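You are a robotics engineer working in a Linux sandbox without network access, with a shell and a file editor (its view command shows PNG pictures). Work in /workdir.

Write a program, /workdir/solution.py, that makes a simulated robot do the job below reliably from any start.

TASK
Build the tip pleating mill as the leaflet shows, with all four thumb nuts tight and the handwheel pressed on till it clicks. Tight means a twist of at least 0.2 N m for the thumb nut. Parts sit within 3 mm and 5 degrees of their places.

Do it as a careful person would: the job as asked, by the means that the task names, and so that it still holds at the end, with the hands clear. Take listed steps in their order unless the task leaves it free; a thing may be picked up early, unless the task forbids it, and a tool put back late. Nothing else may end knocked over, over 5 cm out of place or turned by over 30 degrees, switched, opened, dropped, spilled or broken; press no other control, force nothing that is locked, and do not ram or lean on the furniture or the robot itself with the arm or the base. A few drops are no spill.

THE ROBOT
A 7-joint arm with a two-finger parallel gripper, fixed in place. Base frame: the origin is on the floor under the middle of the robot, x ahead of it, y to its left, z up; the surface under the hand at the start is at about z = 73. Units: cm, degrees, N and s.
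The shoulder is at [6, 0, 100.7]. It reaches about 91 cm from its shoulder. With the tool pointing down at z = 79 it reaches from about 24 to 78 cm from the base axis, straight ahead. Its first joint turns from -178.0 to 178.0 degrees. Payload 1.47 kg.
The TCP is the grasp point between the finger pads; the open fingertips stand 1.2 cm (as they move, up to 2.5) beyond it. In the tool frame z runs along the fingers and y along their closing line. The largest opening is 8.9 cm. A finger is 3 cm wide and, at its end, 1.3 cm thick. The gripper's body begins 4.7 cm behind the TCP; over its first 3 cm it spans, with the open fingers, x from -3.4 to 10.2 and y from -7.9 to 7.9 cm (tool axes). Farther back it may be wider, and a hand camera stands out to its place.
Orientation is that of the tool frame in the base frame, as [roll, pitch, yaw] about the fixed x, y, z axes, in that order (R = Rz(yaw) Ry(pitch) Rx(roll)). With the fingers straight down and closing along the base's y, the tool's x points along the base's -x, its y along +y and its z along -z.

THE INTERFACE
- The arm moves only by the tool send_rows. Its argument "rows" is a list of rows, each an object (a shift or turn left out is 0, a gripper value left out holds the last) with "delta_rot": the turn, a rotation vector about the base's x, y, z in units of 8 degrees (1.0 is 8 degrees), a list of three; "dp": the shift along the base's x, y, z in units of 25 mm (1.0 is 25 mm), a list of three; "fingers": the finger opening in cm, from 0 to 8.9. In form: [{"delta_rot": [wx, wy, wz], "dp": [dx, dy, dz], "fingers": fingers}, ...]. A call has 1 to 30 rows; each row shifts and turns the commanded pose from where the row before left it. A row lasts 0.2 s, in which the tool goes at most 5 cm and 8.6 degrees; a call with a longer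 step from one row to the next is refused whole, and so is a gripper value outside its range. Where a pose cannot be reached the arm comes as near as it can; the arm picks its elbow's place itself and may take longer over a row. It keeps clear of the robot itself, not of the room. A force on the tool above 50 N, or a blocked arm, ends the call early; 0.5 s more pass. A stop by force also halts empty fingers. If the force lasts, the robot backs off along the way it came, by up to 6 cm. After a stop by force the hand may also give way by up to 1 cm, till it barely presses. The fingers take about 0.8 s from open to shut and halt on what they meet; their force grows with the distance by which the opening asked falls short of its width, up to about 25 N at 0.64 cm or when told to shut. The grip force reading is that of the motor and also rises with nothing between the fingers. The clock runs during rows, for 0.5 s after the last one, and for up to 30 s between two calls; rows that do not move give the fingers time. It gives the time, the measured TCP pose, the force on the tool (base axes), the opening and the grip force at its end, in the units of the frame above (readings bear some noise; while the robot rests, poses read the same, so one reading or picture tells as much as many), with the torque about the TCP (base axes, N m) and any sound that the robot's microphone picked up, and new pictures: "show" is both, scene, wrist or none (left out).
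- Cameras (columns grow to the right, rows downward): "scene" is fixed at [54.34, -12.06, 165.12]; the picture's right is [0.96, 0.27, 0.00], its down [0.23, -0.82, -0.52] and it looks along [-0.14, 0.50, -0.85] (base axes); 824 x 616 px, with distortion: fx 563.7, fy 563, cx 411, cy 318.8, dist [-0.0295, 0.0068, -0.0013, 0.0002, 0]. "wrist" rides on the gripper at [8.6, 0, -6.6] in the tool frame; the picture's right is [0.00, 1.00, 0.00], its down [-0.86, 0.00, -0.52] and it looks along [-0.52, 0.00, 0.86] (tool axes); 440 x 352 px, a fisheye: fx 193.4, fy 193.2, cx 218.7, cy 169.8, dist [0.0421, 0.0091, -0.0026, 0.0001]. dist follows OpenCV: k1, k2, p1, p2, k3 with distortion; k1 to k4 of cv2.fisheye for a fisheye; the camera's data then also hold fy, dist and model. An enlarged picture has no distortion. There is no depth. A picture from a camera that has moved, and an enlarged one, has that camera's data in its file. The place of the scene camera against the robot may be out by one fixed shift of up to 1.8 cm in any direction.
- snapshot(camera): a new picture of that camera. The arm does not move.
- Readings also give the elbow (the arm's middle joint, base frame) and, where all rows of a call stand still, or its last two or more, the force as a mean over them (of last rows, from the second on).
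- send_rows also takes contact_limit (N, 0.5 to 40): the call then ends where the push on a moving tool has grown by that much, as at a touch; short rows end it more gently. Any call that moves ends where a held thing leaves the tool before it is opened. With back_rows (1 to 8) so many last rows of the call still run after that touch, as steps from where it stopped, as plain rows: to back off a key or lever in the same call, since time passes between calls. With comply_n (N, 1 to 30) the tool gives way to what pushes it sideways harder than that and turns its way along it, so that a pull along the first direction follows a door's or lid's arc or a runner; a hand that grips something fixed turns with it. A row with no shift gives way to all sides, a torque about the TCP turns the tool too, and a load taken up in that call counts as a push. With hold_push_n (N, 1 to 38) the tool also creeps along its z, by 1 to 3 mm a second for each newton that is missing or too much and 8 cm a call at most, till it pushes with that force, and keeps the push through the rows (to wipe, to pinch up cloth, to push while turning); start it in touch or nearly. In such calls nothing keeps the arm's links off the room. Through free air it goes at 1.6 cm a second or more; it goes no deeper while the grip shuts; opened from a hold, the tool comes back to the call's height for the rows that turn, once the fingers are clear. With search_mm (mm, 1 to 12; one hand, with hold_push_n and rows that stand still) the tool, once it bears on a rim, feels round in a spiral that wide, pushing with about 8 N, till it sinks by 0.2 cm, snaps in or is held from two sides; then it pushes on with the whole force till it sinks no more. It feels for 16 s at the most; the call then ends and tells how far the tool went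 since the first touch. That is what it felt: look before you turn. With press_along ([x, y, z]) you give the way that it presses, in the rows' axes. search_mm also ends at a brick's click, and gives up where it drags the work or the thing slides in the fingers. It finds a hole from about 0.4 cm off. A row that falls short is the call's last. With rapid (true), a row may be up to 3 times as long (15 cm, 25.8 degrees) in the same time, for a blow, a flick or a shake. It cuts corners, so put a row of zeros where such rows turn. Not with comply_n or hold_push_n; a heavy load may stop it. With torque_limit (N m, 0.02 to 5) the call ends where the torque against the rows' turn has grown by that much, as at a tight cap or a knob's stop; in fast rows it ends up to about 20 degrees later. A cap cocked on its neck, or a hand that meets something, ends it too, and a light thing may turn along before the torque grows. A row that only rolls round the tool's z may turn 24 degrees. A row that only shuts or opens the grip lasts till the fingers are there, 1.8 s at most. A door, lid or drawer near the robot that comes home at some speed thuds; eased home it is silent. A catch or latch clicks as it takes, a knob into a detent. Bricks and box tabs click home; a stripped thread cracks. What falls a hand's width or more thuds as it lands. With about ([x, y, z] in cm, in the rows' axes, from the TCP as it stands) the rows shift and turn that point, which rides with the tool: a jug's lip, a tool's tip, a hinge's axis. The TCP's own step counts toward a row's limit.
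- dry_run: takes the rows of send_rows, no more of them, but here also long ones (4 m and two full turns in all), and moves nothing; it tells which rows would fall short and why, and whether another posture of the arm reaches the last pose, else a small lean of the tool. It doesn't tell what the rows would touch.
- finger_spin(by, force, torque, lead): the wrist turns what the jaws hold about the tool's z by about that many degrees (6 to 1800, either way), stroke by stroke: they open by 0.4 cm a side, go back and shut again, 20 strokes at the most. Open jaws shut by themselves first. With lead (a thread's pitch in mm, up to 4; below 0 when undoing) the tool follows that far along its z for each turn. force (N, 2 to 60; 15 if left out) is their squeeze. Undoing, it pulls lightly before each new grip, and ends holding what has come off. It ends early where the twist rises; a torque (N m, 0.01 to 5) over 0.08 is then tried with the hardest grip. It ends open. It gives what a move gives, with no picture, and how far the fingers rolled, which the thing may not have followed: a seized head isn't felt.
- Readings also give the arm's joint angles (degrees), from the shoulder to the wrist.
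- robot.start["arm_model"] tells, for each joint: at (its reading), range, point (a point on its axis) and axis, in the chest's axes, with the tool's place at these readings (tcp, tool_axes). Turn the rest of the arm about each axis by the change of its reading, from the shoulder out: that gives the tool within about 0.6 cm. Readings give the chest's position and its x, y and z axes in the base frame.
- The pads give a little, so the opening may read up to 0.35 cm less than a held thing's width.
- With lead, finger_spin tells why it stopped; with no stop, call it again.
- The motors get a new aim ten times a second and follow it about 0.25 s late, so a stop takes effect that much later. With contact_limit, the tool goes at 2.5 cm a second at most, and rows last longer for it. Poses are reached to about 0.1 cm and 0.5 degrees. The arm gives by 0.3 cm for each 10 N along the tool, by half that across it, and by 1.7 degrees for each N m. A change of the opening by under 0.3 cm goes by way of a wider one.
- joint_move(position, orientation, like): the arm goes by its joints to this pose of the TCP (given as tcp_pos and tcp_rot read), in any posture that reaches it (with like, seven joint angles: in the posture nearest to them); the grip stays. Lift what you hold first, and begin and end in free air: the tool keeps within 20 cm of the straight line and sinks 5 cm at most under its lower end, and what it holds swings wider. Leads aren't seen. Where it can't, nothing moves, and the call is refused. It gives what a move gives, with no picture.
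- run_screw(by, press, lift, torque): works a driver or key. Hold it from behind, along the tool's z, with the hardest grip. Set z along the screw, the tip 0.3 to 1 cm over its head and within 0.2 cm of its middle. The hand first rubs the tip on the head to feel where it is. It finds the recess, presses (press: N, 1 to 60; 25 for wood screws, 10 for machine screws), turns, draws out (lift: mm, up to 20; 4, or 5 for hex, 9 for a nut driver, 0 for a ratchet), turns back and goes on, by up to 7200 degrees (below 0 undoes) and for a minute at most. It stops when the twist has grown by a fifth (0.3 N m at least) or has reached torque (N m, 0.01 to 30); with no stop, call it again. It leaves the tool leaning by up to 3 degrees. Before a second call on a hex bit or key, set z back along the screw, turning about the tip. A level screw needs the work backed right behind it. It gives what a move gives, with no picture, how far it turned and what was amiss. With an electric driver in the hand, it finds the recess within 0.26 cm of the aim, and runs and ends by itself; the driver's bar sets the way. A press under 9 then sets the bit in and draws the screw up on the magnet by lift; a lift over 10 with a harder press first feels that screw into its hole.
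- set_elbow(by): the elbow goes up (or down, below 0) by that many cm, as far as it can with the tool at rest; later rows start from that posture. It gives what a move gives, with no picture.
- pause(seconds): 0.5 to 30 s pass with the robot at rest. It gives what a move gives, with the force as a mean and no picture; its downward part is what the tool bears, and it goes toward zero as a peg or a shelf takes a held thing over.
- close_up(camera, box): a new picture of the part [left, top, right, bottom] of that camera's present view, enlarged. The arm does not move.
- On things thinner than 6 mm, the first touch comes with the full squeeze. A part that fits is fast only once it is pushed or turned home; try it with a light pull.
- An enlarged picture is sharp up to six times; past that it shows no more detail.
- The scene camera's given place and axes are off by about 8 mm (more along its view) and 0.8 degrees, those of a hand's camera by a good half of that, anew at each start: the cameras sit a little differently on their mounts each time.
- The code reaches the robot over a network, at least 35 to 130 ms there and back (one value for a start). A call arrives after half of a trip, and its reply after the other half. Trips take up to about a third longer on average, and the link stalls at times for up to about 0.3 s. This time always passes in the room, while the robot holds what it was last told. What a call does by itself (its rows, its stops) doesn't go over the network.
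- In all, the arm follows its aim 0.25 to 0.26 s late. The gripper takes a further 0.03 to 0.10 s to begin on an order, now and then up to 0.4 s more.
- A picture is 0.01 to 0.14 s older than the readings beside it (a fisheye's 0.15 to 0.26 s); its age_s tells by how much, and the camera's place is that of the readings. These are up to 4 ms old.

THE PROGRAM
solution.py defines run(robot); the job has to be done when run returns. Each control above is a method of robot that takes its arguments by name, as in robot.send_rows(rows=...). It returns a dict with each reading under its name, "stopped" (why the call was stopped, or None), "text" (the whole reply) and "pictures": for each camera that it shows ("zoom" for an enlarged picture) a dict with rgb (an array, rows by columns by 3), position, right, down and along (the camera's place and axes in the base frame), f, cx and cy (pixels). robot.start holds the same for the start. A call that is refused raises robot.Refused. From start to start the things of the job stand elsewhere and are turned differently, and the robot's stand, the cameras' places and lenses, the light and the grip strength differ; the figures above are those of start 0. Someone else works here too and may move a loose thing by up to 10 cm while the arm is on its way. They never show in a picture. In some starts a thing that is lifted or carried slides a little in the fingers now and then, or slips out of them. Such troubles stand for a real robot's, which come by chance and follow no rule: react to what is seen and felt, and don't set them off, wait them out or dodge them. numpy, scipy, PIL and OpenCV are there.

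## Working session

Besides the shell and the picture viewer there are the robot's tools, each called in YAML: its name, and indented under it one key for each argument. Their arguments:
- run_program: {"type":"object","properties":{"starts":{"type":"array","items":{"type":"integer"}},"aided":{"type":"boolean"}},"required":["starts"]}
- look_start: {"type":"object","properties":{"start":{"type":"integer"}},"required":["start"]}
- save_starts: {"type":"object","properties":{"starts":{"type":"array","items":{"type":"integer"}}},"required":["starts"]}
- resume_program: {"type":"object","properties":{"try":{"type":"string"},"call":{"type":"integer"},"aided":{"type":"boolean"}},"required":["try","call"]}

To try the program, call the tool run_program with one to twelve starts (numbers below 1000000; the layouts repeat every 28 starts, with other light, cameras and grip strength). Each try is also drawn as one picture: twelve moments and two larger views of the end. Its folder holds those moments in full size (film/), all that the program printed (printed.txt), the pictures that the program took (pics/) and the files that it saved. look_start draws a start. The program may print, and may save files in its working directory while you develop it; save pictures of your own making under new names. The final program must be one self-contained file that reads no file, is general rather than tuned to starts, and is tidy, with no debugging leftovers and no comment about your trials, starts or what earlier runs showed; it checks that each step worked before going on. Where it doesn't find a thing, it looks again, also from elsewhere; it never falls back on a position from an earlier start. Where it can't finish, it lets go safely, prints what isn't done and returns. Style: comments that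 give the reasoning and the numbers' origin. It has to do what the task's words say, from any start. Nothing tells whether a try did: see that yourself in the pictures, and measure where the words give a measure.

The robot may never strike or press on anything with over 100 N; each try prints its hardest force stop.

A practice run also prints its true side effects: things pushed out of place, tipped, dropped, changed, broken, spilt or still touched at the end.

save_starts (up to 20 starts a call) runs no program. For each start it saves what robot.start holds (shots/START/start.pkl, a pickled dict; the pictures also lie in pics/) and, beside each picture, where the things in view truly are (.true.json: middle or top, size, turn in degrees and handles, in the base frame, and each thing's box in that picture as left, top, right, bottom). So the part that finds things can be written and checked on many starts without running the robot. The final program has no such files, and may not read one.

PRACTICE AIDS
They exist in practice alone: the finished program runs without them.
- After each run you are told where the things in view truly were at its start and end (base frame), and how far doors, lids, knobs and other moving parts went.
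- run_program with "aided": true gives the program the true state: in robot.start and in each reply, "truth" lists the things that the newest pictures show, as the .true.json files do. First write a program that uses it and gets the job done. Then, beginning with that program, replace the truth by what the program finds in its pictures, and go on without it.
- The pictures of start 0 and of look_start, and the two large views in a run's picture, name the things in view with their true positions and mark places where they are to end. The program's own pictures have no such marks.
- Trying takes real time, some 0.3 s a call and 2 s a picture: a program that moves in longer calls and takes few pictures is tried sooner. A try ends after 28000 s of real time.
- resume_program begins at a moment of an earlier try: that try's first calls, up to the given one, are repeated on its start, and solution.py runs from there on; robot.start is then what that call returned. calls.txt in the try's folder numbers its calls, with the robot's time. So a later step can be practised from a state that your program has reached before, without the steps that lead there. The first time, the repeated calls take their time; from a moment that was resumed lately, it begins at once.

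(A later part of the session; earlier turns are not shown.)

```bash
cd /workdir && cat src/60_planning.py src/65_looking.py
```

```text
# ----------------------------------------------------------------------------
# Choosing grasps and ways
# ----------------------------------------------------------------------------
RELEASE_PLAY = 0.8          # how much wider than a part the fingers open to let go


@functools.lru_cache(None)
def grasps(kind, fine):
    """The grasps of a kind of part: the tool's poses in the part's axes, the widths and the costs.

    The hand may lean about the closing line and hold the part off the pads' middle; that lets
    a leaning hand pinch a low part with the corners of its pads.  The fine set also has
    shallower holds, and holds away from the part's middle.
    """
    out = []
    for pinch in kind.pinches:
        offsets = itertools.product(*[np.linspace(-r, r, 1 + 2 * int(np.ceil(r / 1.5))) for r in pinch.room * fine])
        depths = pinch.depths + (pinch.depths[-1] - 0.3,) * fine
        for offset, side, lean in itertools.product(offsets, SIDES, np.arange(0, 360, 7.5 if fine else 15)):
            y = side * np.eye(3)[pinch.axis]
            z = turn(y, lean) @ np.eye(3)[pinch.axis - 1]
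            x = np.cross(y, z)
            for aside, depth in itertools.product((0, -0.45, 0.45, -0.9, 0.9), depths):
                tcp = pinch.middle + offset - aside * x + (depth - tip_length(pinch.width)) * z
                out.append((pose(tcp, np.column_stack([x, y, z])), pinch.width,
                            pinch.cost + np.abs(offset).sum() + abs(aside) + 1.5 * (depths[0] - depth)))
    return [np.array(column) for column in zip(*out)]


class Plan:
    """Grip a part with the tool at `pick`, from that opening; let go of it when it has the pose `goal`."""

    def __init__(self, pick, width, opening, goal, cost, final):
        self.pick, self.width, self.opening = pick, width, min(opening, WIDEST)
        self.goal, self.cost, self.final = goal, cost, final


class Planner:
    """Plans for one part among the things as they are known now.  A fine planner is for
    awkward places: it tries more grasps, with the fingers opened less."""
    MOST_LEAN = 62          # beyond this the hand's body meets the bench, and the reach grows no more
    MOST_SPIN = 160         # the last joint ends at 175 degrees

    def __init__(self, arm, bench, part, fine):
        self.arm, self.bench, self.part, self.kind, self.fine = arm, bench, part, part.kind, fine
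        self.play = 0.7 if fine else 1.3
        self.cloud = np.vstack([apply(T, shape.skin(0.3)) for shape, T in bench.things(part)])
        self.cloud = self.cloud[self.cloud[:, 2] > bench.height + 0.1].astype(np.float32)
        self.floor = np.maximum(cv2.erode(bench.relief(part), np.ones((3, 3))), 0.2)
        self.stances = np.array([pose(R=pointing_down(azimuth) @ turn(EY, lean)) for azimuth in range(0, 360, 30)
                                 for lean in np.linspace(-60, 60, 17 if fine else 9)])

    def comfort(self, tools, width, fair_lean=25):
        """What each tool pose costs for its lean, its reach and its nearness to unknown things;
        infinite where it can't be taken, or has a corner of the hand in the bench or a thing."""
        arm, bench = self.arm, self.bench
        lean = np.degrees(np.arccos(np.clip(-tools[:, 2, 2], -1, 1)))
        slack, spin = arm.slack(tools), np.abs(arm.spin(tools))
        inward = -(tools[:, :3, 2] * unit((tools[:, :3, 3] - arm.shoulder) * [1, 1, 0])).sum(1)
        cost = (lean / fair_lean) ** 2 + 0.6 * np.maximum(2.5 - slack, 0) + np.maximum(spin - 130, 0) / 20 + 4 * np.maximum(inward, 0)
        ok = (lean < self.MOST_LEAN) & (slack > 0.3) & (spin < self.MOST_SPIN) & (np.abs(tools[:, 2, 1]) < 0.72)
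        corners = hand_shape(width, self.play).corners @ tools[ok, :3, :3].transpose(0, 2, 1) + tools[ok, None, :3, 3]
        above = corners[..., 2] - bench.height
        room = bench.chart.read(bench.room_behind, corners) + np.maximum(above - 15, 0)
        sunk = (above < bench.chart.read(self.floor, corners)).any(1)
        cost[ok] += np.where(sunk, np.inf, 2 * np.maximum(1.5 - room.min(1), 0))
        return np.where(ok, cost, np.inf)

    def crowding(self, tool, width, play, own):
        """What a tool pose costs for the least gap between the things (the part itself at pose `own`)
        and the forearm or the hand, with the hand's way in along its z."""
        cloud = np.vstack([self.cloud, apply(own, self.part.shape.skin(0.3))])
        wrist = self.arm.wrist(tool)
        tall, along = cloud[cloud[:, 2] > wrist[2] - 9] - wrist, unit(self.arm.shoulder - wrist)
        if (np.linalg.norm(tall - np.outer(np.maximum(tall @ along, 0), along), axis=1) < 7).any():
            return np.inf
        q = apply(inverse(tool), cloud)
        q = q[(np.abs(q - [3, 0, -13]) < [9.5, 9.7, 16.5]).all(1)]
        gap = 0.8
        for box in hand_shape(width, play).all:
            d = q - box.mid
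            gap = np.max([np.abs(d[:, 0]) - box.half[0], np.abs(d[:, 1]) - box.half[1], d[:, 2] - box.half[2]], axis=0).min(initial=gap)
            if gap < 0.12:
                return np.inf
        return 4 * (0.8 - gap) ** 2 / 0.8

    def picks(self, most=3000):
        """Ways to grip the part where it lies, about in the order of their cost: (cost, tool pose, width)."""
        G, widths, costs = grasps(self.kind, self.fine)
        tools = (self.part.T @ self.kind.alike[:, None] @ G).reshape(-1, 4, 4)
        widths, costs = np.tile(widths, len(self.kind.alike)), np.tile(costs, len(self.kind.alike))
        # Turns that leave the part as it was give the same tool pose more than once.
        keep = np.unique(np.round(np.column_stack([tools[:, :3].reshape(-1, 12), widths]), 3) + 0.0, axis=0, return_index=True)[1]
        tools, widths, costs = tools[keep], widths[keep], costs[keep]
        for width in set(widths):
            costs[widths == width] += self.comfort(tools[widths == width], width)
        costs += angle_apart(tools, self.arm.tool) / 200
        return [(costs[i], tools[i], widths[i]) for i in np.argsort(costs)[:most] if np.isfinite(costs[i])]

    def best_place(self, pick, width, goals, costs, limit, final):
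        """The cheapest of some poses to bring the part to, if gripped at `pick`: (cost, pose)."""
        tools = goals @ inverse(self.part.T) @ pick
        # A part goes in best with the tool upright; a nut only so, as it is spun about the tool's z.
        fair_lean = 50 if not final else 1 if self.kind is NUT else 12
        costs = costs + self.comfort(tools, width, fair_lean) + angle_apart(tools, pick) / 300
        best = (limit, None)
        for i in np.argsort(costs)[:8]:
            if costs[i] < best[0]:
                cost = costs[i] + self.crowding(tools[i], width, RELEASE_PLAY, goals[i])
                if cost < best[0]:
                    best = (cost, goals[i])
        return best

    def best_plan(self, picks, places, least, final, limit):
        """The cheapest plan under a limit.  places(pick, width) gives poses and their costs, which are `least` or more."""
        best = None
        for cost, pick, width in picks:
            if cost + least >= limit:
                break
            cost += self.crowding(pick, width, self.play, self.part.T)
            if cost + least < limit:
                place_cost, goal = self.best_place(pick, width, *places(pick, width), limit - cost, final)
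                if goal is not None:
                    best = Plan(pick, width, width + self.play, goal, cost + place_cost, final)
                    limit = best.cost - 0.05
        return best

    def asides(self, pick, width, spots, worth):
        """Poses in which a grasp can set the part down at some spots, and their costs.  It may be let go
        on an edge, to tip into the rest that is wanted, or up to 1.2 cm high where the fingers would
        meet the bench first.  `worth` has a cost for each rest."""
        kind, shape = self.kind, self.part.shape
        poses = self.stances @ inverse(pick) @ self.part.T
        rest, tilt = kind.nearest_rest(poses)
        keep = tilt < kind.sway[rest] + 3
        poses, costs = poses[keep], (worth[rest] + tilt / 20)[keep]
        costs += angle_apart(poses[:, None], self.bench.base @ kind.alike).min(1) / 120
        poses[:, :2, 3] = -poses[:, :2, :3] @ shape.mid
        poses[:, 2, 3] = -(poses[:, 2, :3] @ shape.corners.T).min(1)
        heights = (poses @ inverse(self.part.T) @ pick)[:, 2]
        fall = np.maximum(0.25 - heights[:, 3] - (heights[:, :3] @ hand_shape(width, self.play).corners.T).min(1), 0)
        poses[:, 2, 3] += fall
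        costs += np.where(fall < 1.2, 2 * (fall > 0) + 5 * fall, np.inf)
        return (np.concatenate([pose(spot) @ poses for spot in spots]),
                np.concatenate([costs + 0.5 * k for k in range(len(spots))]))

    def plan(self, goal):
        """Straight to the goal if one grasp suits both ends; else to a free place, to be gripped anew."""
        part, picks, goals = self.part, self.picks(), goal @ self.kind.alike
        direct = self.best_plan(picks, lambda *_: (goals, 0.0), 0.0, True, 30)
        spots, rest = self.bench.free_spots(part), self.kind.nearest_rest(part.T)[0]
        if not spots or direct and (direct.cost < 6 or part.set_aside and rest == 0):
            return direct
        # The nearer its rest to the one in the mill, the better; round parts may roll.  Moving it
        # without turning it over pays only once.
        worth = 12.0 * np.arange(len(self.kind.rests)) + (10 if self.kind in (STEEL, BRASS, WHEEL) else 4)
        worth[rest] += 15 * (part.set_aside + (rest > 0))
        return self.best_plan(picks, lambda *grasp: self.asides(*grasp, spots, worth), worth.min(), False,
                              direct.cost if direct else 100) or direct

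    def resting_place(self, width):
        """Where to set down the part that the tool holds now; None if there is no such place."""
        tool, spots = self.arm.tool, self.bench.free_spots(self.part)
        worth = 12.0 * np.arange(len(self.kind.rests))
        return self.best_place(tool, width, *self.asides(tool, width, spots, worth), 100, False)[1] if spots else None


def plan_for(arm, bench, part, goal):
    """The best plan for a part, or None.  The fine search is slow, so it is left for hard cases."""
    plan = Planner(arm, bench, part, fine=False).plan(goal)
    if plan is None or plan.cost > 30:
        fine = Planner(arm, bench, part, fine=True).plan(goal)
        if plan is None or fine and fine.cost < plan.cost - 5:
            return fine
    return plan


def step_out(bench, part, tool, width):
    """The sideways step after which a gripped part can go straight up: none, unless it lies under
    something, such as the shaft's end."""
    cloud = np.vstack([apply(T, shape.skin(0.3)) for shape, T in bench.things(part)])
    foot = apply(part.T, part.shape.corners)[:, 2].min()
    cloud = cloud[(cloud[:, 2] > foot + 0.3) & (np.linalg.norm((cloud - part.middle)[:, :2], axis=1) < 14)]

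    def gap(shift):
        return min(shape.distance(apply(inverse(T), cloud - shift)).min(initial=9)
                   for shape, T in ((part.shape, part.T), (hand_shape(width), tool)))

    least = min(0.3, gap(0) - 0.1)
    for length, azimuth in [(0, 0), *itertools.product((1, 2, 3, 4.5), range(0, 360, 30))]:
        step = length * heading(azimuth)
        way = [t * step + 0.3 * EZ for t in (0.25, 0.5, 0.75)] + [step + z * EZ for z in np.arange(0.3, 12, 0.5)]
        if all(gap(shift) > least for shift in way):
            return step
    return np.zeros(3)


def lifts_for(arm, bench, poses, load=None):
    """How far each pose must rise for the hand and its load (points in the tool's axes) to be 2 cm over everything."""
    points = np.vstack([hand_shape(round(arm.opening, 1)).skin(2.0), *([] if load is None else [load])])
    relief = bench.height + bench.skyline(2.5) + 2.0
    return np.array([max(0, (bench.chart.read(relief, p) - p[:, 2]).max()) for p in (apply(T, points) for T in poses)])


def way_over(arm, bench, goal, load=None):
    """Poses from here to the goal that pass over everything.  The way stays low where it can,
    so that nothing has far to fall."""
    poses = arm.line(arm.aim, goal)
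    lifts = lifts_for(arm, bench, poses, load)
    if not lifts.any():
        return [arm.drawn_in(T, 0.3) for T in poses]
    # Rise a row early, come down a row late, and leave no dip between two obstacles.
    z = np.array([T[2, 3] for T in poses]) + maximum_filter1d(lifts, 3)
    z = np.minimum(np.maximum.accumulate(z), np.maximum.accumulate(z[::-1])[::-1])
    rows = np.arange(len(z))
    z = (z - 3.0 * np.abs(rows[:, None] - rows)).max(1)
    raised = [arm.drawn_in(shifted(T, (height - T[2, 3]) * EZ), 0.3) for T, height in zip(poses, z)]
    return arm.straight(arm.aim, raised[0]) + raised + raised[-1:] + arm.straight(raised[-1], goal)


# ----------------------------------------------------------------------------
# Looking round
# ----------------------------------------------------------------------------
class Unfinished(Exception):
    """The job can't go on."""


def viewpoint(arm, target, distance, spin, lean=(0, 0)):
    """A tool pose from which the hand camera sees a point, 16 degrees off the tool's z and so clear of the fingers."""
    R = arm.fold([bearing(target - arm.shoulder), 0, 0, *lean, spin])[:3, :3]
    eye = target - distance * R @ turn(EY, -16) @ EZ
    return arm.drawn_in(pose(eye - R @ CAMERA[:3, 3], R))


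def calibrate(views, base):
    """Fit the base's pose and the hand camera's mounting error to views from several sides.

    The error turns with the hand and the base doesn't, which tells them apart.
    Returns both, and the least support among the views.
    """
    mount, at = np.eye(4), np.zeros(10)
    # Expected errors: any for the base, 0.3 cm for the bench's height, 0.5 cm and 0.6 degrees for the mount.
    stiffness = 1 / np.array([3, 3, 0.1, 0.3] + [0.5] * 3 + [0.01] * 3) ** 2
    for spread in (1.0, 0.6, 0.3, 0.15, 0.08, 0.04, 0.04):
        for view in views:
            view.set_mount(mount)
        edges = [e for e in (Edges(v, BASE.shape, base, 3 * spread) for v in views) if e.count >= 8]
        if len(edges) < 3:
            return base, mount, 0.0
        moves = free_height_moves(base)
        rates = [np.hstack([e.rates(moves), -e.rates(six_moves(e.view.T))]) for e in edges]
        x = settle_edges(edges, rates, spread, spread / 2, stiffness, at)
        base, mount, at = moved(base, moves, x[:4]), mount @ moved(np.eye(4), six_moves(np.eye(4)), x[4:]), at + x
    return base, mount, min(e.support() for e in edges)


class Lookout:
    """Finds the base, calibrates the hand camera on it, and keeps the picture of the bench up to date."""

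    def __init__(self, arm):
        self.arm, self.robot = arm, arm.robot
        self.bench = None
        self.scene_mount = None
        self.rounds = itertools.cycle([(27, (135, 45, -45, -135)), (23, (150, 70, -20, -110))])    # see make_out

    def go(self, T, **options):
        """Take the empty hand to a pose over everything.  False if it didn't get there."""
        arm = self.arm
        poses = way_over(arm, self.bench, T) if self.bench else [arm.drawn_in(P) for P in arm.line(arm.aim, T)]
        stopped = arm.follow(poses, rest=2, **options)
        arm.raise_elbow()
        return not stopped and arm.is_at(T, 1.0)

    def begin(self):
        for base in self.sightings_of_base():
            if base is not None and self.measure_base(base):
                self.seek(self.bench.parts, 4)
                return
        raise Unfinished("the mill's base is not to be made out")

    def sightings_of_base(self):
        """Rough poses of the base: from the fixed camera, then from a sweep with the hand camera."""
        arm = self.arm
        start = bearing(arm.tool[:3, 3] - arm.shoulder)
        yield find_base(View(self.robot.start["pictures"]["scene"]), arm.shoulder)
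        for offset in (0, -35, 35, -70, 70, -105):
            target = (arm.shoulder + 52 * heading(start + offset)) * [1, 1, 0] + BENCH_HEIGHT * EZ
            self.go(viewpoint(arm, target, 45, 90), fingers=WIDEST)
            yield find_base(arm.look(), arm.shoulder)

    def measure_base(self, base):
        """Look at the base from several sides, and take in the bench round it.  False if it isn't there."""
        arm, wide, close = self.arm, [], []
        first = 1 if arm.spin(arm.tool) > 0 else -1
        # Spins of 110 degrees either way show the mount's error across the tool, leans its error along it.
        for spin, lean in ((110 * first, (25, 0)), (0, (0, -28)), (-110 * first, (-25, 0)), (-20 * first, (0, 10)),
                           (60 * first, (0, 0)), (140 * first, (0, 0))):
            self.go(viewpoint(arm, apply(base, 4 * EZ), 33, spin, lean), fingers=WIDEST)
            wide.append(arm.look())
            seen = None if close else find_base(wide[-1], arm.shoulder)
            base = base if seen is None else seen
            close.append(arm.look_at(apply(base, BASE.shape.corners), 15) or wide[-1])
            if len(close) >= 4:
                fitted, mount, support = max((calibrate(close, base @ flat_pose(0, 0, 0, yaw)) for yaw in (0, 180)),
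                                             key=lambda c: c[2])
                if support > 0.35:
                    break
        else:
            return False
        # The chamfers make the base look 0.1 cm lower than it is, so the task's figure stands if it is near.
        if abs(fitted[2, 3] - BENCH_HEIGHT) < 0.35:
            fitted[2, 3] = BENCH_HEIGHT
        arm.mount, self.bench = mount, Bench(fitted, arm.shoulder)
        self.survey_scene()
        for view in wide:
            view.set_mount(mount)
            self.bench.survey(view)
        return True

    def survey_scene(self):
        """Take in the fixed camera's picture, moved so that the base is where the hand camera found it."""
        first = self.scene_mount is None
        view = View((self.robot.start if first else self.robot.snapshot(camera="scene"))["pictures"]["scene"])
        if first:
            seen = find_base(view, self.arm.shoulder)
            agrees = seen is not None and np.abs(seen - self.bench.base).max() < 8 and angle_apart(seen, self.bench.base) < 8
            self.scene_mount = inverse(view.T) @ self.bench.base @ inverse(seen) @ view.T if agrees else np.eye(4)
        view.set_mount(self.scene_mount)
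        self.bench.survey(view, fixed_camera=True)

    def look_down_on(self, target, distance=24, spin=None):
        """Bring the hand camera over a point; the hand leans out to far ones."""
        arm = self.arm
        spin = np.clip(arm.spin(arm.tool), -120, 120) if spin is None else spin
        lean = np.clip(2 * (np.hypot(*(target - arm.shoulder)[:2]) - 62), 0, 35)
        T = viewpoint(arm, target, distance, spin, (0, -lean))
        self.go(arm.drawn_in(shifted(T, lifts_for(arm, self.bench, [T])[0] * EZ)), fingers=WIDEST)

    def seek(self, parts, most=99, enough=all):
        """Look from one place after another till the parts are found."""
        arm, bench = self.arm, self.bench
        places = [(p.last_seen, 26, None) for p in parts if p.T is None and p.last_seen is not None]
        places += [(P, 24, 0 if abs(arm.spin(arm.tool)) > 50 else 100) for P, _, _ in places]
        places += [(apply(bench.base, (x, y, 0)), 38, spin) for spin in (-70, 70)
                   for x, y in ((-28, 4), (28, 4), (0, 10), (-14, -8), (14, -8), (-45, 12), (45, 12))]
        for k, (target, distance, spin) in enumerate(places[:most]):
            if enough(p.T is not None for p in parts):
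                return
            self.look_down_on(target, distance, spin)
            bench.survey(arm.look())
            if k % 3 == 0 and not enough(p.T is not None for p in parts):
                self.survey_scene()

    def make_out(self, part, centre):
        """Look from four sides for a part that may lie anyhow within 15 cm of a point.  If it isn't there, it
        is lost, unless it was sighted further off.  Neighbours that have moved may have been knocked over."""
        arm, bench, wide, close = self.arm, self.bench, [], []
        centre = np.array([centre[0], centre[1], bench.height + 3])
        others = {p: p.middle for p in bench.parts if p.loose and p is not part}
        part.fell, part.views, sightings = True, [], [part.T]
        distance, spins = next(self.rounds)
        for spin in spins[::1 if arm.spin(arm.tool) > 0 else -1]:
            self.look_down_on(centre, distance, spin)
            wide.append(arm.look())
            close.append(arm.look_at(ring(centre, 2, 13, 5)[0]) or wide[-1])
            bench.survey(wide[-1])
            sightings.append(part.T)
        for p, middle in others.items():
            p.fell |= np.linalg.norm(middle - centre) < 15 and (p.T is None or np.linalg.norm(p.middle - middle) > 0.7)
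        sightings = [T for T in sightings if T is not None]
        T, support = free_pose(bench, part, wide, close, centre, sightings)
        # A part that is there has a support of 0.44 to 0.8, chance edges give up to 0.4; a sighting there helps.
        sighted = any(part.shape.outside(U, T) < 1 for U in sightings)
        if support > (0.33 if sighted else 0.42):
            self.settle(part, T, close)
        elif part.T is not None and np.linalg.norm(part.middle - centre) < 12:
            part.lose()

    def settle(self, part, T, views):
        """Note a pose that was fitted freely; if it is all but at rest, it is at rest."""
        resting = part.kind.settled(T, self.bench.level(apply(T, part.shape.mid)))
        part.T, part.doubt, part.views = resting if part.shape.outside(T, resting) < 0.17 else T, 0.1, views

    def locate(self, parts):
        """Look for the missing ones of some like parts, till one at least is known."""
        self.seek(parts, 3)
        for part in parts:
            if part.T is None and part.last_seen is not None:
                self.make_out(part, part.last_seen)
        self.seek(parts, enough=any)
        for x, y in ((0, 0), (-22, 0), (22, 0), (0, 22), (-22, 22), (22, 22), (0, 0)):
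            if all(part.T is None for part in parts):
                self.make_out(parts[0], apply(self.bench.base, (x, y, 0)))

    def examine(self, part):
        """Look round from where the hand is, then closely at the part.
        False if it isn't there, or if the hand had to move to make it out."""
        arm, bench, expected = self.arm, self.bench, part.middle
        bench.survey(arm.look())
        if part.T is None or np.linalg.norm(part.middle - expected) > 3:
            return False
        poses, screens = lookalikes(part.kind, part.T), bench.things(part)
        view = arm.look_at(np.vstack([apply(T, part.shape.corners) for T in poses]), 8)
        if view is None:
            return False
        if part.views:
            T, support = fit([view], part.shape, part.T, 0.15, screens=screens)
            if support > 0.28 and part.shape.outside(part.T, T) < 0.3:
                self.settle(part, fit(part.views + [view], part.shape, part.T, 0.1, six_moves, screens)[0], part.views)
                return True
        elif not part.fell:
            moves = flat_moves if bench.level(part.middle) == bench.height else free_height_moves
            T, _ = best_fit([view], part.shape, poses, 0.3, moves, screens)
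            # A second round gives each lookalike the benefit of the place that the best one has found.
            T, support = best_fit([view], part.shape, lookalikes(part.kind, T), 0.1, moves, screens)
            if support > 0.42:
                part.T, part.doubt = T, 0.03
                return True
        self.make_out(part, part.middle)
        return False

    def confirm(self, part, goal):
        """Look whether a part that was just let go has stayed at its goal; if not, note where it is."""
        arm, bench, views = self.arm, self.bench, []
        part.T, poses = goal, lookalikes(part.kind, goal, part.fell)
        for _ in range(2):
            if views:
                self.look_down_on(goal[:3, 3], 20, -np.sign(arm.spin(arm.tool)) * 60)
            views.append(arm.look_at(np.vstack([apply(T, part.shape.corners) for T in poses]), 8))
            T, support = best_fit(views, part.shape, poses, 0.2, free_height_moves, bench.things(part))
            if support > 0.35 and part.shape.apart(T, goal) < 0.3:
                return True
        part.T = T
        if support < 0.35:
            part.lose()
        self.make_out(part, goal[:3, 3])
        return part.lies_at(goal)
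```

```bash
cd /workdir && cat src/70_job.py; ls runs/023_start70/pics | head -80 | tr '\n' ' '
```

```text
# ----------------------------------------------------------------------------
# The job
# ----------------------------------------------------------------------------
class Slipped(Exception):
    """The part has left the fingers."""


class Job:
    TOUCH = 5.0             # N; the force reading's noise is 0.5 N
    TWIST = 0.3             # N m; the task asks for 0.2 at least
    SEATED = 0.3            # cm; a part that has missed its seat stays 0.5 cm short or more
    THREAD = 0.55           # cm; a loose nut rests this far above its block

    def __init__(self, robot):
        self.robot, self.arm = robot, Arm(robot)
        self.lookout = Lookout(self.arm)
        self.bench = None
        self.part = self.width = None       # the held part and its width between the pads
        self.in_hand = self.outline = None  # its pose in the tool's axes, and how it looked when it was gripped
        self.steps_done = 0

    def run(self):
        self.lookout.begin()
        self.bench = self.lookout.bench
        for kind, at in STEPS:
            self.install(kind, self.bench.base @ pose(at))
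            self.steps_done += 1

    def install(self, kind, goal):
        """Bring one part of a kind to its place, whatever comes between."""
        for _ in range(20):
            try:
                if self.part:
                    self.put_back()
                if self.attempt(self.choose(kind, goal), goal):
                    return
            except Slipped:
                self.after_slip()
        raise Unfinished(f"a {kind.name} would not go into its place")

    def attempt(self, part, goal):
        """One go at a part.  True if it is in its place after that."""
        if part.views and part.lies_at(goal) and part.kind not in (NUT, WHEEL):     # it slipped right into it
            part.T, part.placed = goal, True
            return True
        plan = self.approach(part, goal)
        if plan is None or not self.take(part, plan):
            return False
        if not plan.final:
            self.put_down(plan.goal)
            return False
        return self.put_in(plan.goal) and self.finish(part, plan.goal)

    def choose(self, kind, goal):
        """Of the parts of a kind that are left, the one that was already handled, else the nearest."""
        left = [p for p in self.bench.parts if p.kind is kind and not p.placed]
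        if any(p.T is None for p in left):
            self.lookout.locate(left)
        left = [p for p in left if p.T is not None]
        if not left:
            raise Unfinished(f"a {kind.name} is not to be found")
        return min(left, key=lambda p: (not (p.fell or p.set_aside), np.linalg.norm(p.middle - goal[:3, 3])))

    # ---- taking a part up

    def approach(self, part, goal):
        """Hover 7 cm short of a grasp that was planned on a fresh, close look.  None if the part has gone."""
        arm = self.arm
        plan = plan_for(arm, self.bench, part, goal)
        for _ in range(3):
            if plan is None:
                # Seen from nearer by, there may be a way after all.
                self.lookout.look_down_on(part.middle)
            else:
                hover = arm.drawn_in(plan.pick @ pose(-7 * EZ), 0.3)
                if not self.lookout.go(hover, fingers=plan.opening):
                    return None
            if not self.lookout.examine(part):
                return None
            old, plan = plan, plan_for(arm, self.bench, part, goal)
            if old and plan and old.opening == plan.opening and angle_apart(old.pick, plan.pick) < 20 \
                    and np.linalg.norm(old.pick[:3, 3] - plan.pick[:3, 3]) < 2.5:
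                return plan
        return None

    def take(self, part, plan):
        """Grip the part and lift it by 2 cm.  False, with the hand drawn back, if that didn't work."""
        arm = self.arm
        hover = arm.drawn_in(plan.pick @ pose(-6.5 * EZ), 0.3)
        step = step_out(self.bench, part, plan.pick, plan.width)
        way_in = [arm.drawn_in(T, 0.2) for T in arm.straight(hover, plan.pick, 0.5)]
        arm.follow(arm.straight(arm.aim, hover) + way_in, rest=1, contact_limit=self.TOUCH)
        part.views = []
        # The pads give, so the opening reads up to 0.35 cm short.
        if arm.is_at(plan.pick) and -0.4 < arm.grip(0) - plan.width < 0.3:
            middle = apply(inverse(arm.tool), plan.pick[:3, 3])
            # The fingers centre the part and square it up; along their pads it stays where it was.
            self.in_hand = pose(middle * [1, 0, 1]) @ inverse(plan.pick) @ part.T
            self.part, self.width, part.held = part, plan.width, True
            self.note_hold()
            corners = [arm.aim] + [arm.drawn_in(shifted(arm.aim, by), 0.2)
                                   for by in (0.3 * EZ, 0.3 * EZ + step, 2 * EZ + step)]
            # The heaviest part weighs 4 N; what takes 15 N to lift is caught on something.
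            if not self.move_held([T for a, b in zip(corners, corners[1:]) for T in arm.straight(a, b, 0.5)],
                                  contact_limit=15):
                return True
            self.part, part.held = None, False
        arm.grip(plan.opening)
        arm.move(hover)
        part.doubt, part.fell = 1.0, True
        return False

    # ---- carrying it

    def look_in_hand(self, model, gain):
        """Picture the held part and fit a model to it: the view, the pose and its support.
        More freedom always fits a little better, so a pose far from the expected one has to gain support."""
        arm = self.arm
        view = arm.look_at(apply(arm.tool @ self.in_hand, self.part.shape.corners), 15) or arm.look()
        tool, expected = view.tool, view.tool @ self.in_hand
        slides, pivot = [slide(tool[:3, i]) for i in range(3)], swing(tool[:3, 1], apply(tool, (0, 0, 1.5)))
        near = fit([view], model, expected, 0.15, lambda _: slides)
        down = unit(-EZ + tool[2, 1] * tool[:3, 1])      # the way that its weight draws it between the pads
        starts = [shifted(moved(expected, [pivot], [np.radians(a)]), d * down)
                  for d in (0, 0.4, 0.8, 1.2) for a in (0, -7, 7, -15, 15)]
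        starts += [shifted(expected, x * tool[:3, 0]) for x in (-0.6, 0.6)]
        far = max((fit([view], model, T, 0.25, lambda _: slides + [pivot]) for T in starts), key=lambda f: f[1])
        return view, *(far if far[1] > near[1] + gain else near)

    def note_hold(self):
        """Keep the outline of the freshly gripped part.  One picture tells a thing's distance badly, so
        the part is taken to be at its old height, and a small difference is the fit's, not the part's."""
        shape = self.outline = self.part.shape
        view, T, support = self.look_in_hand(shape, 0.1)
        if support > 0.4:       # else something stands in the way
            expected, middle = view.tool @ self.in_hand, apply(T, shape.mid)
            sight = unit(middle - view.eye)
            level = shifted(T, sight * (apply(expected, shape.mid) - middle)[2] / min(sight[2], -0.4))
            if support > 0.55 and shape.apart(level, expected) > 0.45:
                self.in_hand = inverse(view.tool) @ level
            self.outline = Outline(view, shape, T, view.tool @ self.in_hand)

    def check_hold(self):
        """Look whether the part has slid in the fingers, and go on from where it is now.  False if it has
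        swung round or can't be made out (a good hold has a support of 0.5 to 0.8); it then needs a new grip."""
        part = self.part
        view, T, support = self.look_in_hand(self.outline, 0.1 if self.outline is part.shape else 0.04)
        expected = view.tool @ self.in_hand
        if support < 0.38 or angle_apart(T, expected) > 12:
            part.fell = True
            return part.set_aside > 3       # by then it is the light that is poor, not the hold
        was, now = apply(expected, part.shape.corners), apply(T, part.shape.corners)
        if np.linalg.norm(np.cross(now - was, unit(was - view.eye)), axis=1).max() > 0.12:
            self.in_hand = inverse(view.tool) @ T
        return True

    def move_held(self, poses, **options):
        stopped = self.arm.follow(poses, **options)
        self.feel_grip()
        return stopped

    def feel_grip(self):
        if self.arm.opening < self.width - 0.45:
            raise Slipped

    def tool_for(self, T):
        """The tool's pose that gives the held part the pose T."""
        return T @ inverse(self.in_hand)

    def bring(self, T, step=3.5, **options):
        """Take the held part straight to a pose.  Returns why the arm stopped on the way, or None."""
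        return self.move_held(self.arm.straight(self.arm.aim, self.tool_for(T), step), **options)

    def carry(self, T):
        """Take the held part to a pose over everything.  False if it doesn't lie well in the fingers there."""
        arm, load = self.arm, apply(self.in_hand, self.part.shape.skin(1.0))
        self.move_held(way_over(arm, self.bench, arm.drawn_in(self.tool_for(T), 0.3), load), rest=2)
        return self.check_hold()

    def let_go(self):
        """Open a little, and note where the part was left."""
        arm, part = self.arm, self.part
        part.T, part.doubt, part.held, self.part = arm.tool @ self.in_hand, 0.3, False, None
        arm.grip(min(self.width + RELEASE_PLAY, WIDEST))

    def draw_back(self):
        arm = self.arm
        arm.follow([arm.drawn_in(T, 0.2) for T in arm.straight(arm.aim, arm.aim @ pose(-7 * EZ), 1.5)], rest=2)

    def after_slip(self):
        """Find the part again.  If it still hangs in the fingers by a corner, it is lowered first."""
        arm, part = self.arm, self.part
        if arm.grip(0) > 0.3:
            arm.move(shifted(arm.aim, (self.bench.height + 3 - arm.aim[2, 3]) * EZ), 0.5, contact_limit=self.TOUCH)
            self.width = arm.opening
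            self.let_go()
            self.draw_back()
        part.T, part.set_aside, self.part = arm.tool @ self.in_hand, 0, None
        part.lose()
        part.last_seen[2] = self.bench.height
        self.lookout.make_out(part, part.last_seen)

    def put_down(self, T):
        """Set the held part on the bench at a pose, to be taken up anew."""
        part = self.part
        self.carry(shifted(T, (6 if part.fell else 2.5) * EZ))      # it may hang lower than is known
        self.bring(shifted(T, -0.5 * EZ), 0.25, contact_limit=self.TOUCH)
        self.let_go()
        part.fell |= part.kind.nearest_rest(part.T)[1] > 5
        part.T, part.doubt = part.kind.settled(part.T, self.bench.level(part.middle)), 1.0
        part.set_aside += 1
        self.draw_back()

    def put_back(self):
        """Set the held part down at a free place if the hold allows it, else where it came from."""
        part, source = self.part, self.part.T
        part.T = self.arm.tool @ self.in_hand
        T = Planner(self.arm, self.bench, part, fine=True).resting_place(self.width)
        self.put_down(source if T is None else T)

    # ---- putting it in

    def put_in(self, goal):
        """Fit the held part at its goal.  False, with the part lifted out again, if it won't go."""
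        arm, kind, mill = self.arm, self.part.kind, self.bench.base
        over_studs = self.bench.height + STUD_TOP + 0.8 - apply(goal, kind.shape.corners)[:, 2].min()
        # The handwheel comes down 0.8 cm off the shaft's end, wherever the roller's play has left that.
        outward = mill[:3, 0] * (SHAFT_END + 1.0 - apply(inverse(mill), goal[:3, 3])[0]) * (kind is WHEEL)
        entry = shifted(goal, over_studs * EZ + outward)
        steady = self.carry(shifted(entry, 1.2 * EZ))
        for _ in range(3):
            if not steady:
                break
            self.bring(entry, 0.3, rest=1)      # slowly, as that ends more exactly
            if kind is WHEEL:
                seated = self.press_on(goal, outward)
            else:
                seated = self.push(shifted(goal, self.THREAD * EZ * (kind is NUT)))
            if seated:
                return True
            out = shifted(arm.aim, (entry - arm.aim @ self.in_hand)[2, 3] * EZ)
            self.move_held(arm.straight(arm.aim, out, 1.0), rest=2, contact_limit=20)
            steady = self.check_hold()
        return False

    def short_of(self, T, way):
        return (self.tool_for(T)[:3, 3] - self.arm.tool[:3, 3]) @ way

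    def push(self, T):
        """Lower the part till it bears at the pose T.  False if it stays higher.

        The holes have 0.05 cm of play, about what the arm and the camera are good for.  Where the part
        rubs on a stud, the hand yields to the sideways force; where it stands on a rim, it feels for the hole.
        """
        arm, short, felt = self.arm, np.inf, False
        for force in (6, 8, 11, 14, 17, 20):
            before = short
            self.bring(shifted(T, -0.25 * EZ), 0.3, contact_limit=force)
            short = self.short_of(T, -EZ)
            if short < 0.15:
                break
            if short < before - 0.1:
                arm.wait()
                T = shifted(T, 0.015 * arm.force * [1, 1, 0])
            elif short < self.SEATED or felt:
                break
            else:
                arm.feel_for_hole(-EZ, 8)
                self.feel_grip()
                T, felt = shifted(T, (arm.tool - self.tool_for(T))[:3, 3] * [1, 1, 0]), True
        return short < self.SEATED

    def press_on(self, goal, outward):
        """Lower the handwheel beside the shaft and press it on till it clicks."""
        arm, way = self.arm, -unit(outward)
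        if self.bring(shifted(goal, outward), 0.5, rest=2, contact_limit=self.TOUCH):
            return False
        clicked = False
        for force in (6, 12, 18, 25):
            self.bring(shifted(goal, way * (0.3 + force / 20)), 0.2, contact_limit=force)
            clicked = arm.heard("snap") or arm.heard("click")
            if not clicked and self.short_of(goal, way) > 0.9:
                arm.feel_for_hole(way, 8)
                self.feel_grip()
                clicked = arm.heard("snap") or arm.heard("click")
                off = (arm.tool - self.tool_for(goal))[:3, 3]
                goal = shifted(goal, off - (off @ way) * way)
            if clicked or self.short_of(goal, way) > 0.9:
                break
        # The press has pushed the roller to the end of its play; it is brought back to the middle.
        self.bring(goal if clicked else shifted(goal, outward), 0.1 if clicked else 0.4, rest=1, contact_limit=self.TOUCH if clicked else 15)
        return clicked

    def finish(self, part, goal):
        """Leave the part in its place, a nut run down tight, and look at it.  False if it has to be done again."""
        self.let_go()
        fast = part.kind is not NUT or self.tighten(goal)
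        self.draw_back()
        part.placed = self.lookout.confirm(part, goal) and fast
        return part.placed

    def tighten(self, goal):
        """Run the nut down till the twist rises.  Before each spell the open hand is set upright over the stud."""
        arm = self.arm
        lowest = goal[2, 3] + 0.3 + tip_length(self.width)      # the fingertips keep 0.3 cm off the block
        height = lowest + self.THREAD
        for _ in range(7):
            arm.move(pose((*goal[:2, 3], max(height, lowest)), pointing_down(bearing(arm.tool[:3, 0]))), 0.2, rest=1)
            arm.spin_fingers(by=720, force=15, torque=self.TWIST, lead=1.0)       # the thread's pitch is 1 mm
            height = arm.tool[2, 3]
            if arm.opening < self.width:        # the fingers found only the stud
                break
            if "torque asked" in (arm.reply["stopped"] or ""):
                return True
            if arm.reply["stopped"]:
                arm.grip(self.width + RELEASE_PLAY)
        return False

    def withdraw(self):
        """Set down what is still held, and take the hand well clear of everything."""
        arm = self.arm
        if self.part:
            with contextlib.suppress(Slipped):
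                self.put_back()
        q = arm.unfold(arm.aim)
        arm.move(arm.drawn_in(shifted(arm.aim, max(0, BENCH_HEIGHT + 30 - arm.aim[2, 3]) * EZ)), contact_limit=15)
        arm.follow(arm.line(arm.aim, arm.fold([q[0], 36, 8, 0, 0, np.clip(q[5], -90, 90)])))


def run(robot):
    job = Job(robot)
    try:
        job.run()
    except (Unfinished, robot.Refused) as reason:
        print(f"Not done: {reason}. Still to fit:", ", ".join(kind.name for kind, _ in STEPS[job.steps_done:]))
    job.withdraw()
000_scene.json 000_scene.png 000_wrist.json 000_wrist.png 002_wrist.json 002_wrist.png 003_zoom.json 003_zoom.png 007_wrist.json 007_wrist.png 008_zoom.json 008_zoom.png 011_wrist.json 011_wrist.png 012_zoom.json 012_zoom.png 015_wrist.json 015_wrist.png 016_zoom.json 016_zoom.png 019_wrist.json 019_wrist.png 020_scene.json 020_scene.png 023_wrist.json 023_wrist.png 024_zoom.json 024_zoom.png 028_zoom.json 028_zoom.png 032_zoom.json 032_zoom.png 038_zoom.json 038_zoom.png 041_wrist.json 041_wrist.png 042_zoom.json 042_zoom.png 046_zoom.json 046_zoom.png 050_zoom.json 050_zoom.png 056_zoom.json 056_zoom.png 060_wrist.json 060_wrist.png 062_wrist.json 062_wrist.png 063_scene.json 063_scene.png 065_wrist.json 065_wrist.png 068_wrist.json 068_wrist.png 069_scene.json 069_scene.png 071_wrist.json 071_wrist.png 074_wrist.json 074_wrist.png 075_scene.json 075_scene.png 077_wrist.json 077_wrist.png 080_wrist.json 080_wrist.png 081_scene.json 081_scene.png 083_wrist.json 083_wrist.png 086_wrist.json 086_wrist.png 087_scene.json 087_scene.png 089_wrist.json 089_wrist.png 091_wrist.json 091_wrist.png 092_scene.json 092_scene.png 
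```

```bash
cd /workdir && cat dev/mont.py; python3 -c "
import cv2,numpy as np
d='runs/023_start70/pics/'
ims=[cv2.imread(d+f) for f in ['002_wrist.png','007_wrist.png','011_wrist.png','015_wrist.png','060_wrist.png','062_wrist.png']]
m=np.vstack([np.hstack(ims[:3]),np.hstack(ims[3:])])
cv2.imwrite('pics/m.png',m)"
```

```text
import sys,cv2,numpy as np
def mont(ims,cols,w=None,out=None):
    ims=[cv2.imread(i) if isinstance(i,str) else i for i in ims]
    if w: ims=[cv2.resize(i,(w,int(i.shape[0]*w/i.shape[1])),interpolation=cv2.INTER_AREA if w<i.shape[1] else cv2.INTER_CUBIC) for i in ims]
    H=max(i.shape[0] for i in ims);W=max(i.shape[1] for i in ims)
    rows=(len(ims)+cols-1)//cols
    M=np.zeros((rows*H,cols*W,3),np.uint8)
    for k,i in enumerate(ims): M[k//cols*H:k//cols*H+i.shape[0],k%cols*W:k%cols*W+i.shape[1]]=i
    cv2.imwrite(out or '/workdir/pics/m.png',M)
if __name__=='__main__': mont(sys.argv[3:],int(sys.argv[1]),int(sys.argv[2]))
```

View /workdir/pics/m.png

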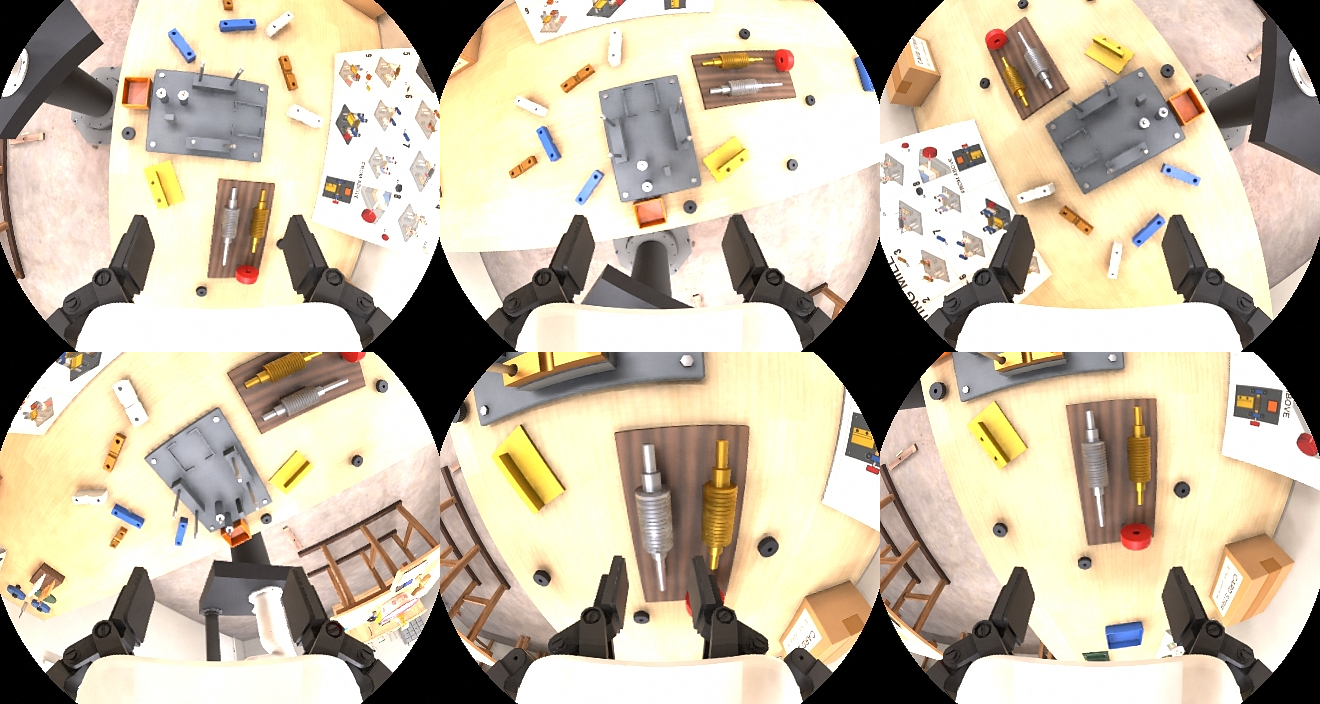

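View /workdir/runs/023_start70/pics/000_scene.png

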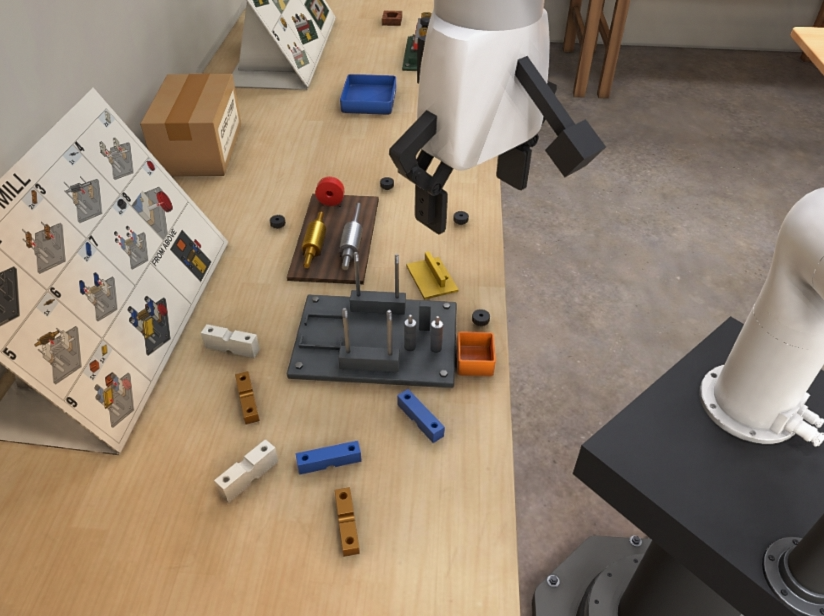

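```bash
cd /workdir && cat dev/t1.py dev/w1.py dev/lib.py | head -120; ls shots | tr '\n' ' '; grep -n "" runs/023_start62/log.txt | sed -n '/\[2[23][0-9] /,/\[25[0-9] /p' | cut -c1-250 | head -50
```

```text
import sys; sys.path.insert(0,'/workdir/dev')
from w1 import *
def setup(run):
    import re
    L=[l for l in open(f'runs/{run}/log.txt') if 'calib' in l]
    l=max(L,key=lambda l:float(l.split()[-1])); n=[float(x) for x in re.findall(r'-?\d+\.\d*',l)]
    base=flat_pose(n[0],n[1],73,n[3]); mount=pose(n[4:7],Rotation.from_rotvec(n[7:10],degrees=True).as_matrix())
    return base,mount
if __name__=='__main__':
  ims=[]
  for run,f,o in (('017_start10','019',3.1),('017_start10','002',8.9),('017_start7','166',3.1)):
    base,mount=setup(run); v=wview(f'runs/{run}/pics/{f}_wrist.png',mount,o)
    top=TopView(v,Chart(base[:3,3],64,.25))
    ims+=[v.rgb[...,::-1],(np.dstack([top.wood*255,top.like(BROWN.tint)*255,top.seen*80])[::-1]).astype('u1')]
  mont(ims,3,500) if 0 else mont(ims[::2]+ims[1::2],3,480)
import sys; sys.path.insert(0,'/workdir/dev')
from lib import *
def load(f):
    j=json.load(open(f[:-4]+'.json')); j['rgb']=cv2.imread(f)[...,::-1].copy()
    return j
def wview(f,mount=np.eye(4),opening=8.9):
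    p=load(f); tool=View(p).given@inverse(CAMERA); v=View(p,mount,(hand_screen(opening),tool)); v.tool=tool; return v
def pic_of(run,call):
    L=[l.split() for l in open(f'/workdir/runs/{run}/calls.txt')]; what=L[call-1][-1]
    k=[int(l[0]) for l in L if l[-1]==what].index(call)
    fs=sorted(f for f in glob.glob(f'/workdir/runs/{run}/pics/*.png') if ('zoom' in f)==(what=='close_up') and '000_' not in f)
    return fs[k]
import glob,pickle,sys,json,os
for f in sorted(glob.glob('/workdir/src/*.py')): exec(compile(open(f).read(),f,'exec'))
sys.path.insert(0,'/workdir/dev')
from mont import mont
np.set_printoptions(precision=3,suppress=True,linewidth=170)
def draw(view,shape,T,col=(0,255,0),im=None,k=2,step=0.15,screens=()):
    if im is None: im=cv2.resize(view.rgb[...,::-1],None,fx=k,fy=k,interpolation=cv2.INTER_CUBIC)
    p,_=shape.edges(apply(inverse(T),view.eye),step)
    p=apply(T,p); p=p[~view.hidden(p,screens)]
    for u in view.project(p):
        if u[0]>-1e3: cv2.circle(im,tuple(int(x) for x in ((u+.5)*k-.5)*16),12,col,-1,cv2.LINE_AA,4)
    return im
SHAPES={k.name:k.shape for k,_ in STEPS}; KINDS={k.name:k for k,_ in STEPS}
0 1 10 11 12 13 14 15 16 17 18 19 2 3 4 5 6 7 8 9 131:[222 676s] grip thumb nut  sup 0.69/0.69 d [-0.01 -0.03 -0.  ] rot 0.0 true-est [-0.04  0.07  0.05] tilt 1
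132:[223 678s] take thumb nut True o 2.54 J7 55/-96 off [ 0.06 -0.01  2.01]
133:[225 682s] !! hold thumb nut SLID sup 0.74/0.74 d [ 0.05  0.   -0.22] rot 0.0 true-est [-0.    0.01  0.05] tilt 0
134:[227 684s]     send_rows ['stopped in row 6: the force on the tool changed by as much as was asked; the commanded pose now lies on the ro'] F [0.6, -0.6, 0.5] o 2.54
135:[227 686s] push thumb nut True short 0.03 F [ 0.6 -0.6  0.5]
136:[230 688s]     finger_spin ['fingers rolled: 720.0', 'strokes: 6'] F [0.1, 0.1, -0.4] o 3.86
137:[232 739s]     finger_spin ['fingers rolled: 720.0', 'strokes: 6'] F [0.1, -0.2, 0.3] o 3.86
138:[234 790s]     finger_spin ['fingers rolled: 720.0', 'strokes: 6'] F [-0.4, 0.0, 0.0] o 3.86
139:[236 840s]     finger_spin ['fingers rolled: 11.0', 'strokes: 2', 'stopped: the twist at the wrist rose to the torque asked for'] F [0.0, -0.9, 0.1] o 3.86
140:[238 855s] confirm thumb nut True 1 sup 0.66 [ 0.02  0.01 -0.03] true-est [ 0.08  0.13 -0.05] tilt 0
141:[238 855s] plan thumb nut  [12.8 -4.8  0. ] direct w2.6 lean 0 spin 29 slack 24.7 cost 1.4 (1.2s)
142:[240 859s]     set_elbow ['out of reach, approached as far as the arm can: row 1'] F [-0.2, 0.2, -0.2] o 3.86
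143:[240 860s] elbow [21.9, 22.29, 111.72] > [24.9, 13.32, 119.52] [-138.1, -42.0, 151.7, 85.0, -158.2, -58.3, 134.9] 1.5
144:[242 860s] examine thumb nut True sup 0.67 rest 0 tilt 0 moved [-0.01 -0.04  0.  ] true-est [ 0.06  0.03 -0.05] tilt 0
145:[242 860s] plan thumb nut  [12.9 -4.8  0. ] direct w2.6 lean 0 spin 30 slack 24.7 cost 1.3 (1.2s)
146:[245 868s] grip thumb nut  sup 0.64/0.65 d [ 0.04 -0.02  0.01] rot 0.0 true-est [0.05 0.14 0.05] tilt 0
147:[246 870s] take thumb nut True o 2.56 J7 122/-30 off [0.02 0.01 2.02]
148:[248 874s] hold thumb nut  sup 0.62/0.63 d [-0.01 -0.    0.  ] rot 0.0 true-est [ 0.13  0.03 -0.  ] tilt 0
149:[250 876s]     send_rows ['stopped in row 6: the force on the tool changed by as much as was asked; the commanded pose now lies on the ro'] F [0.0, 1.2, -1.1] o 2.56
```

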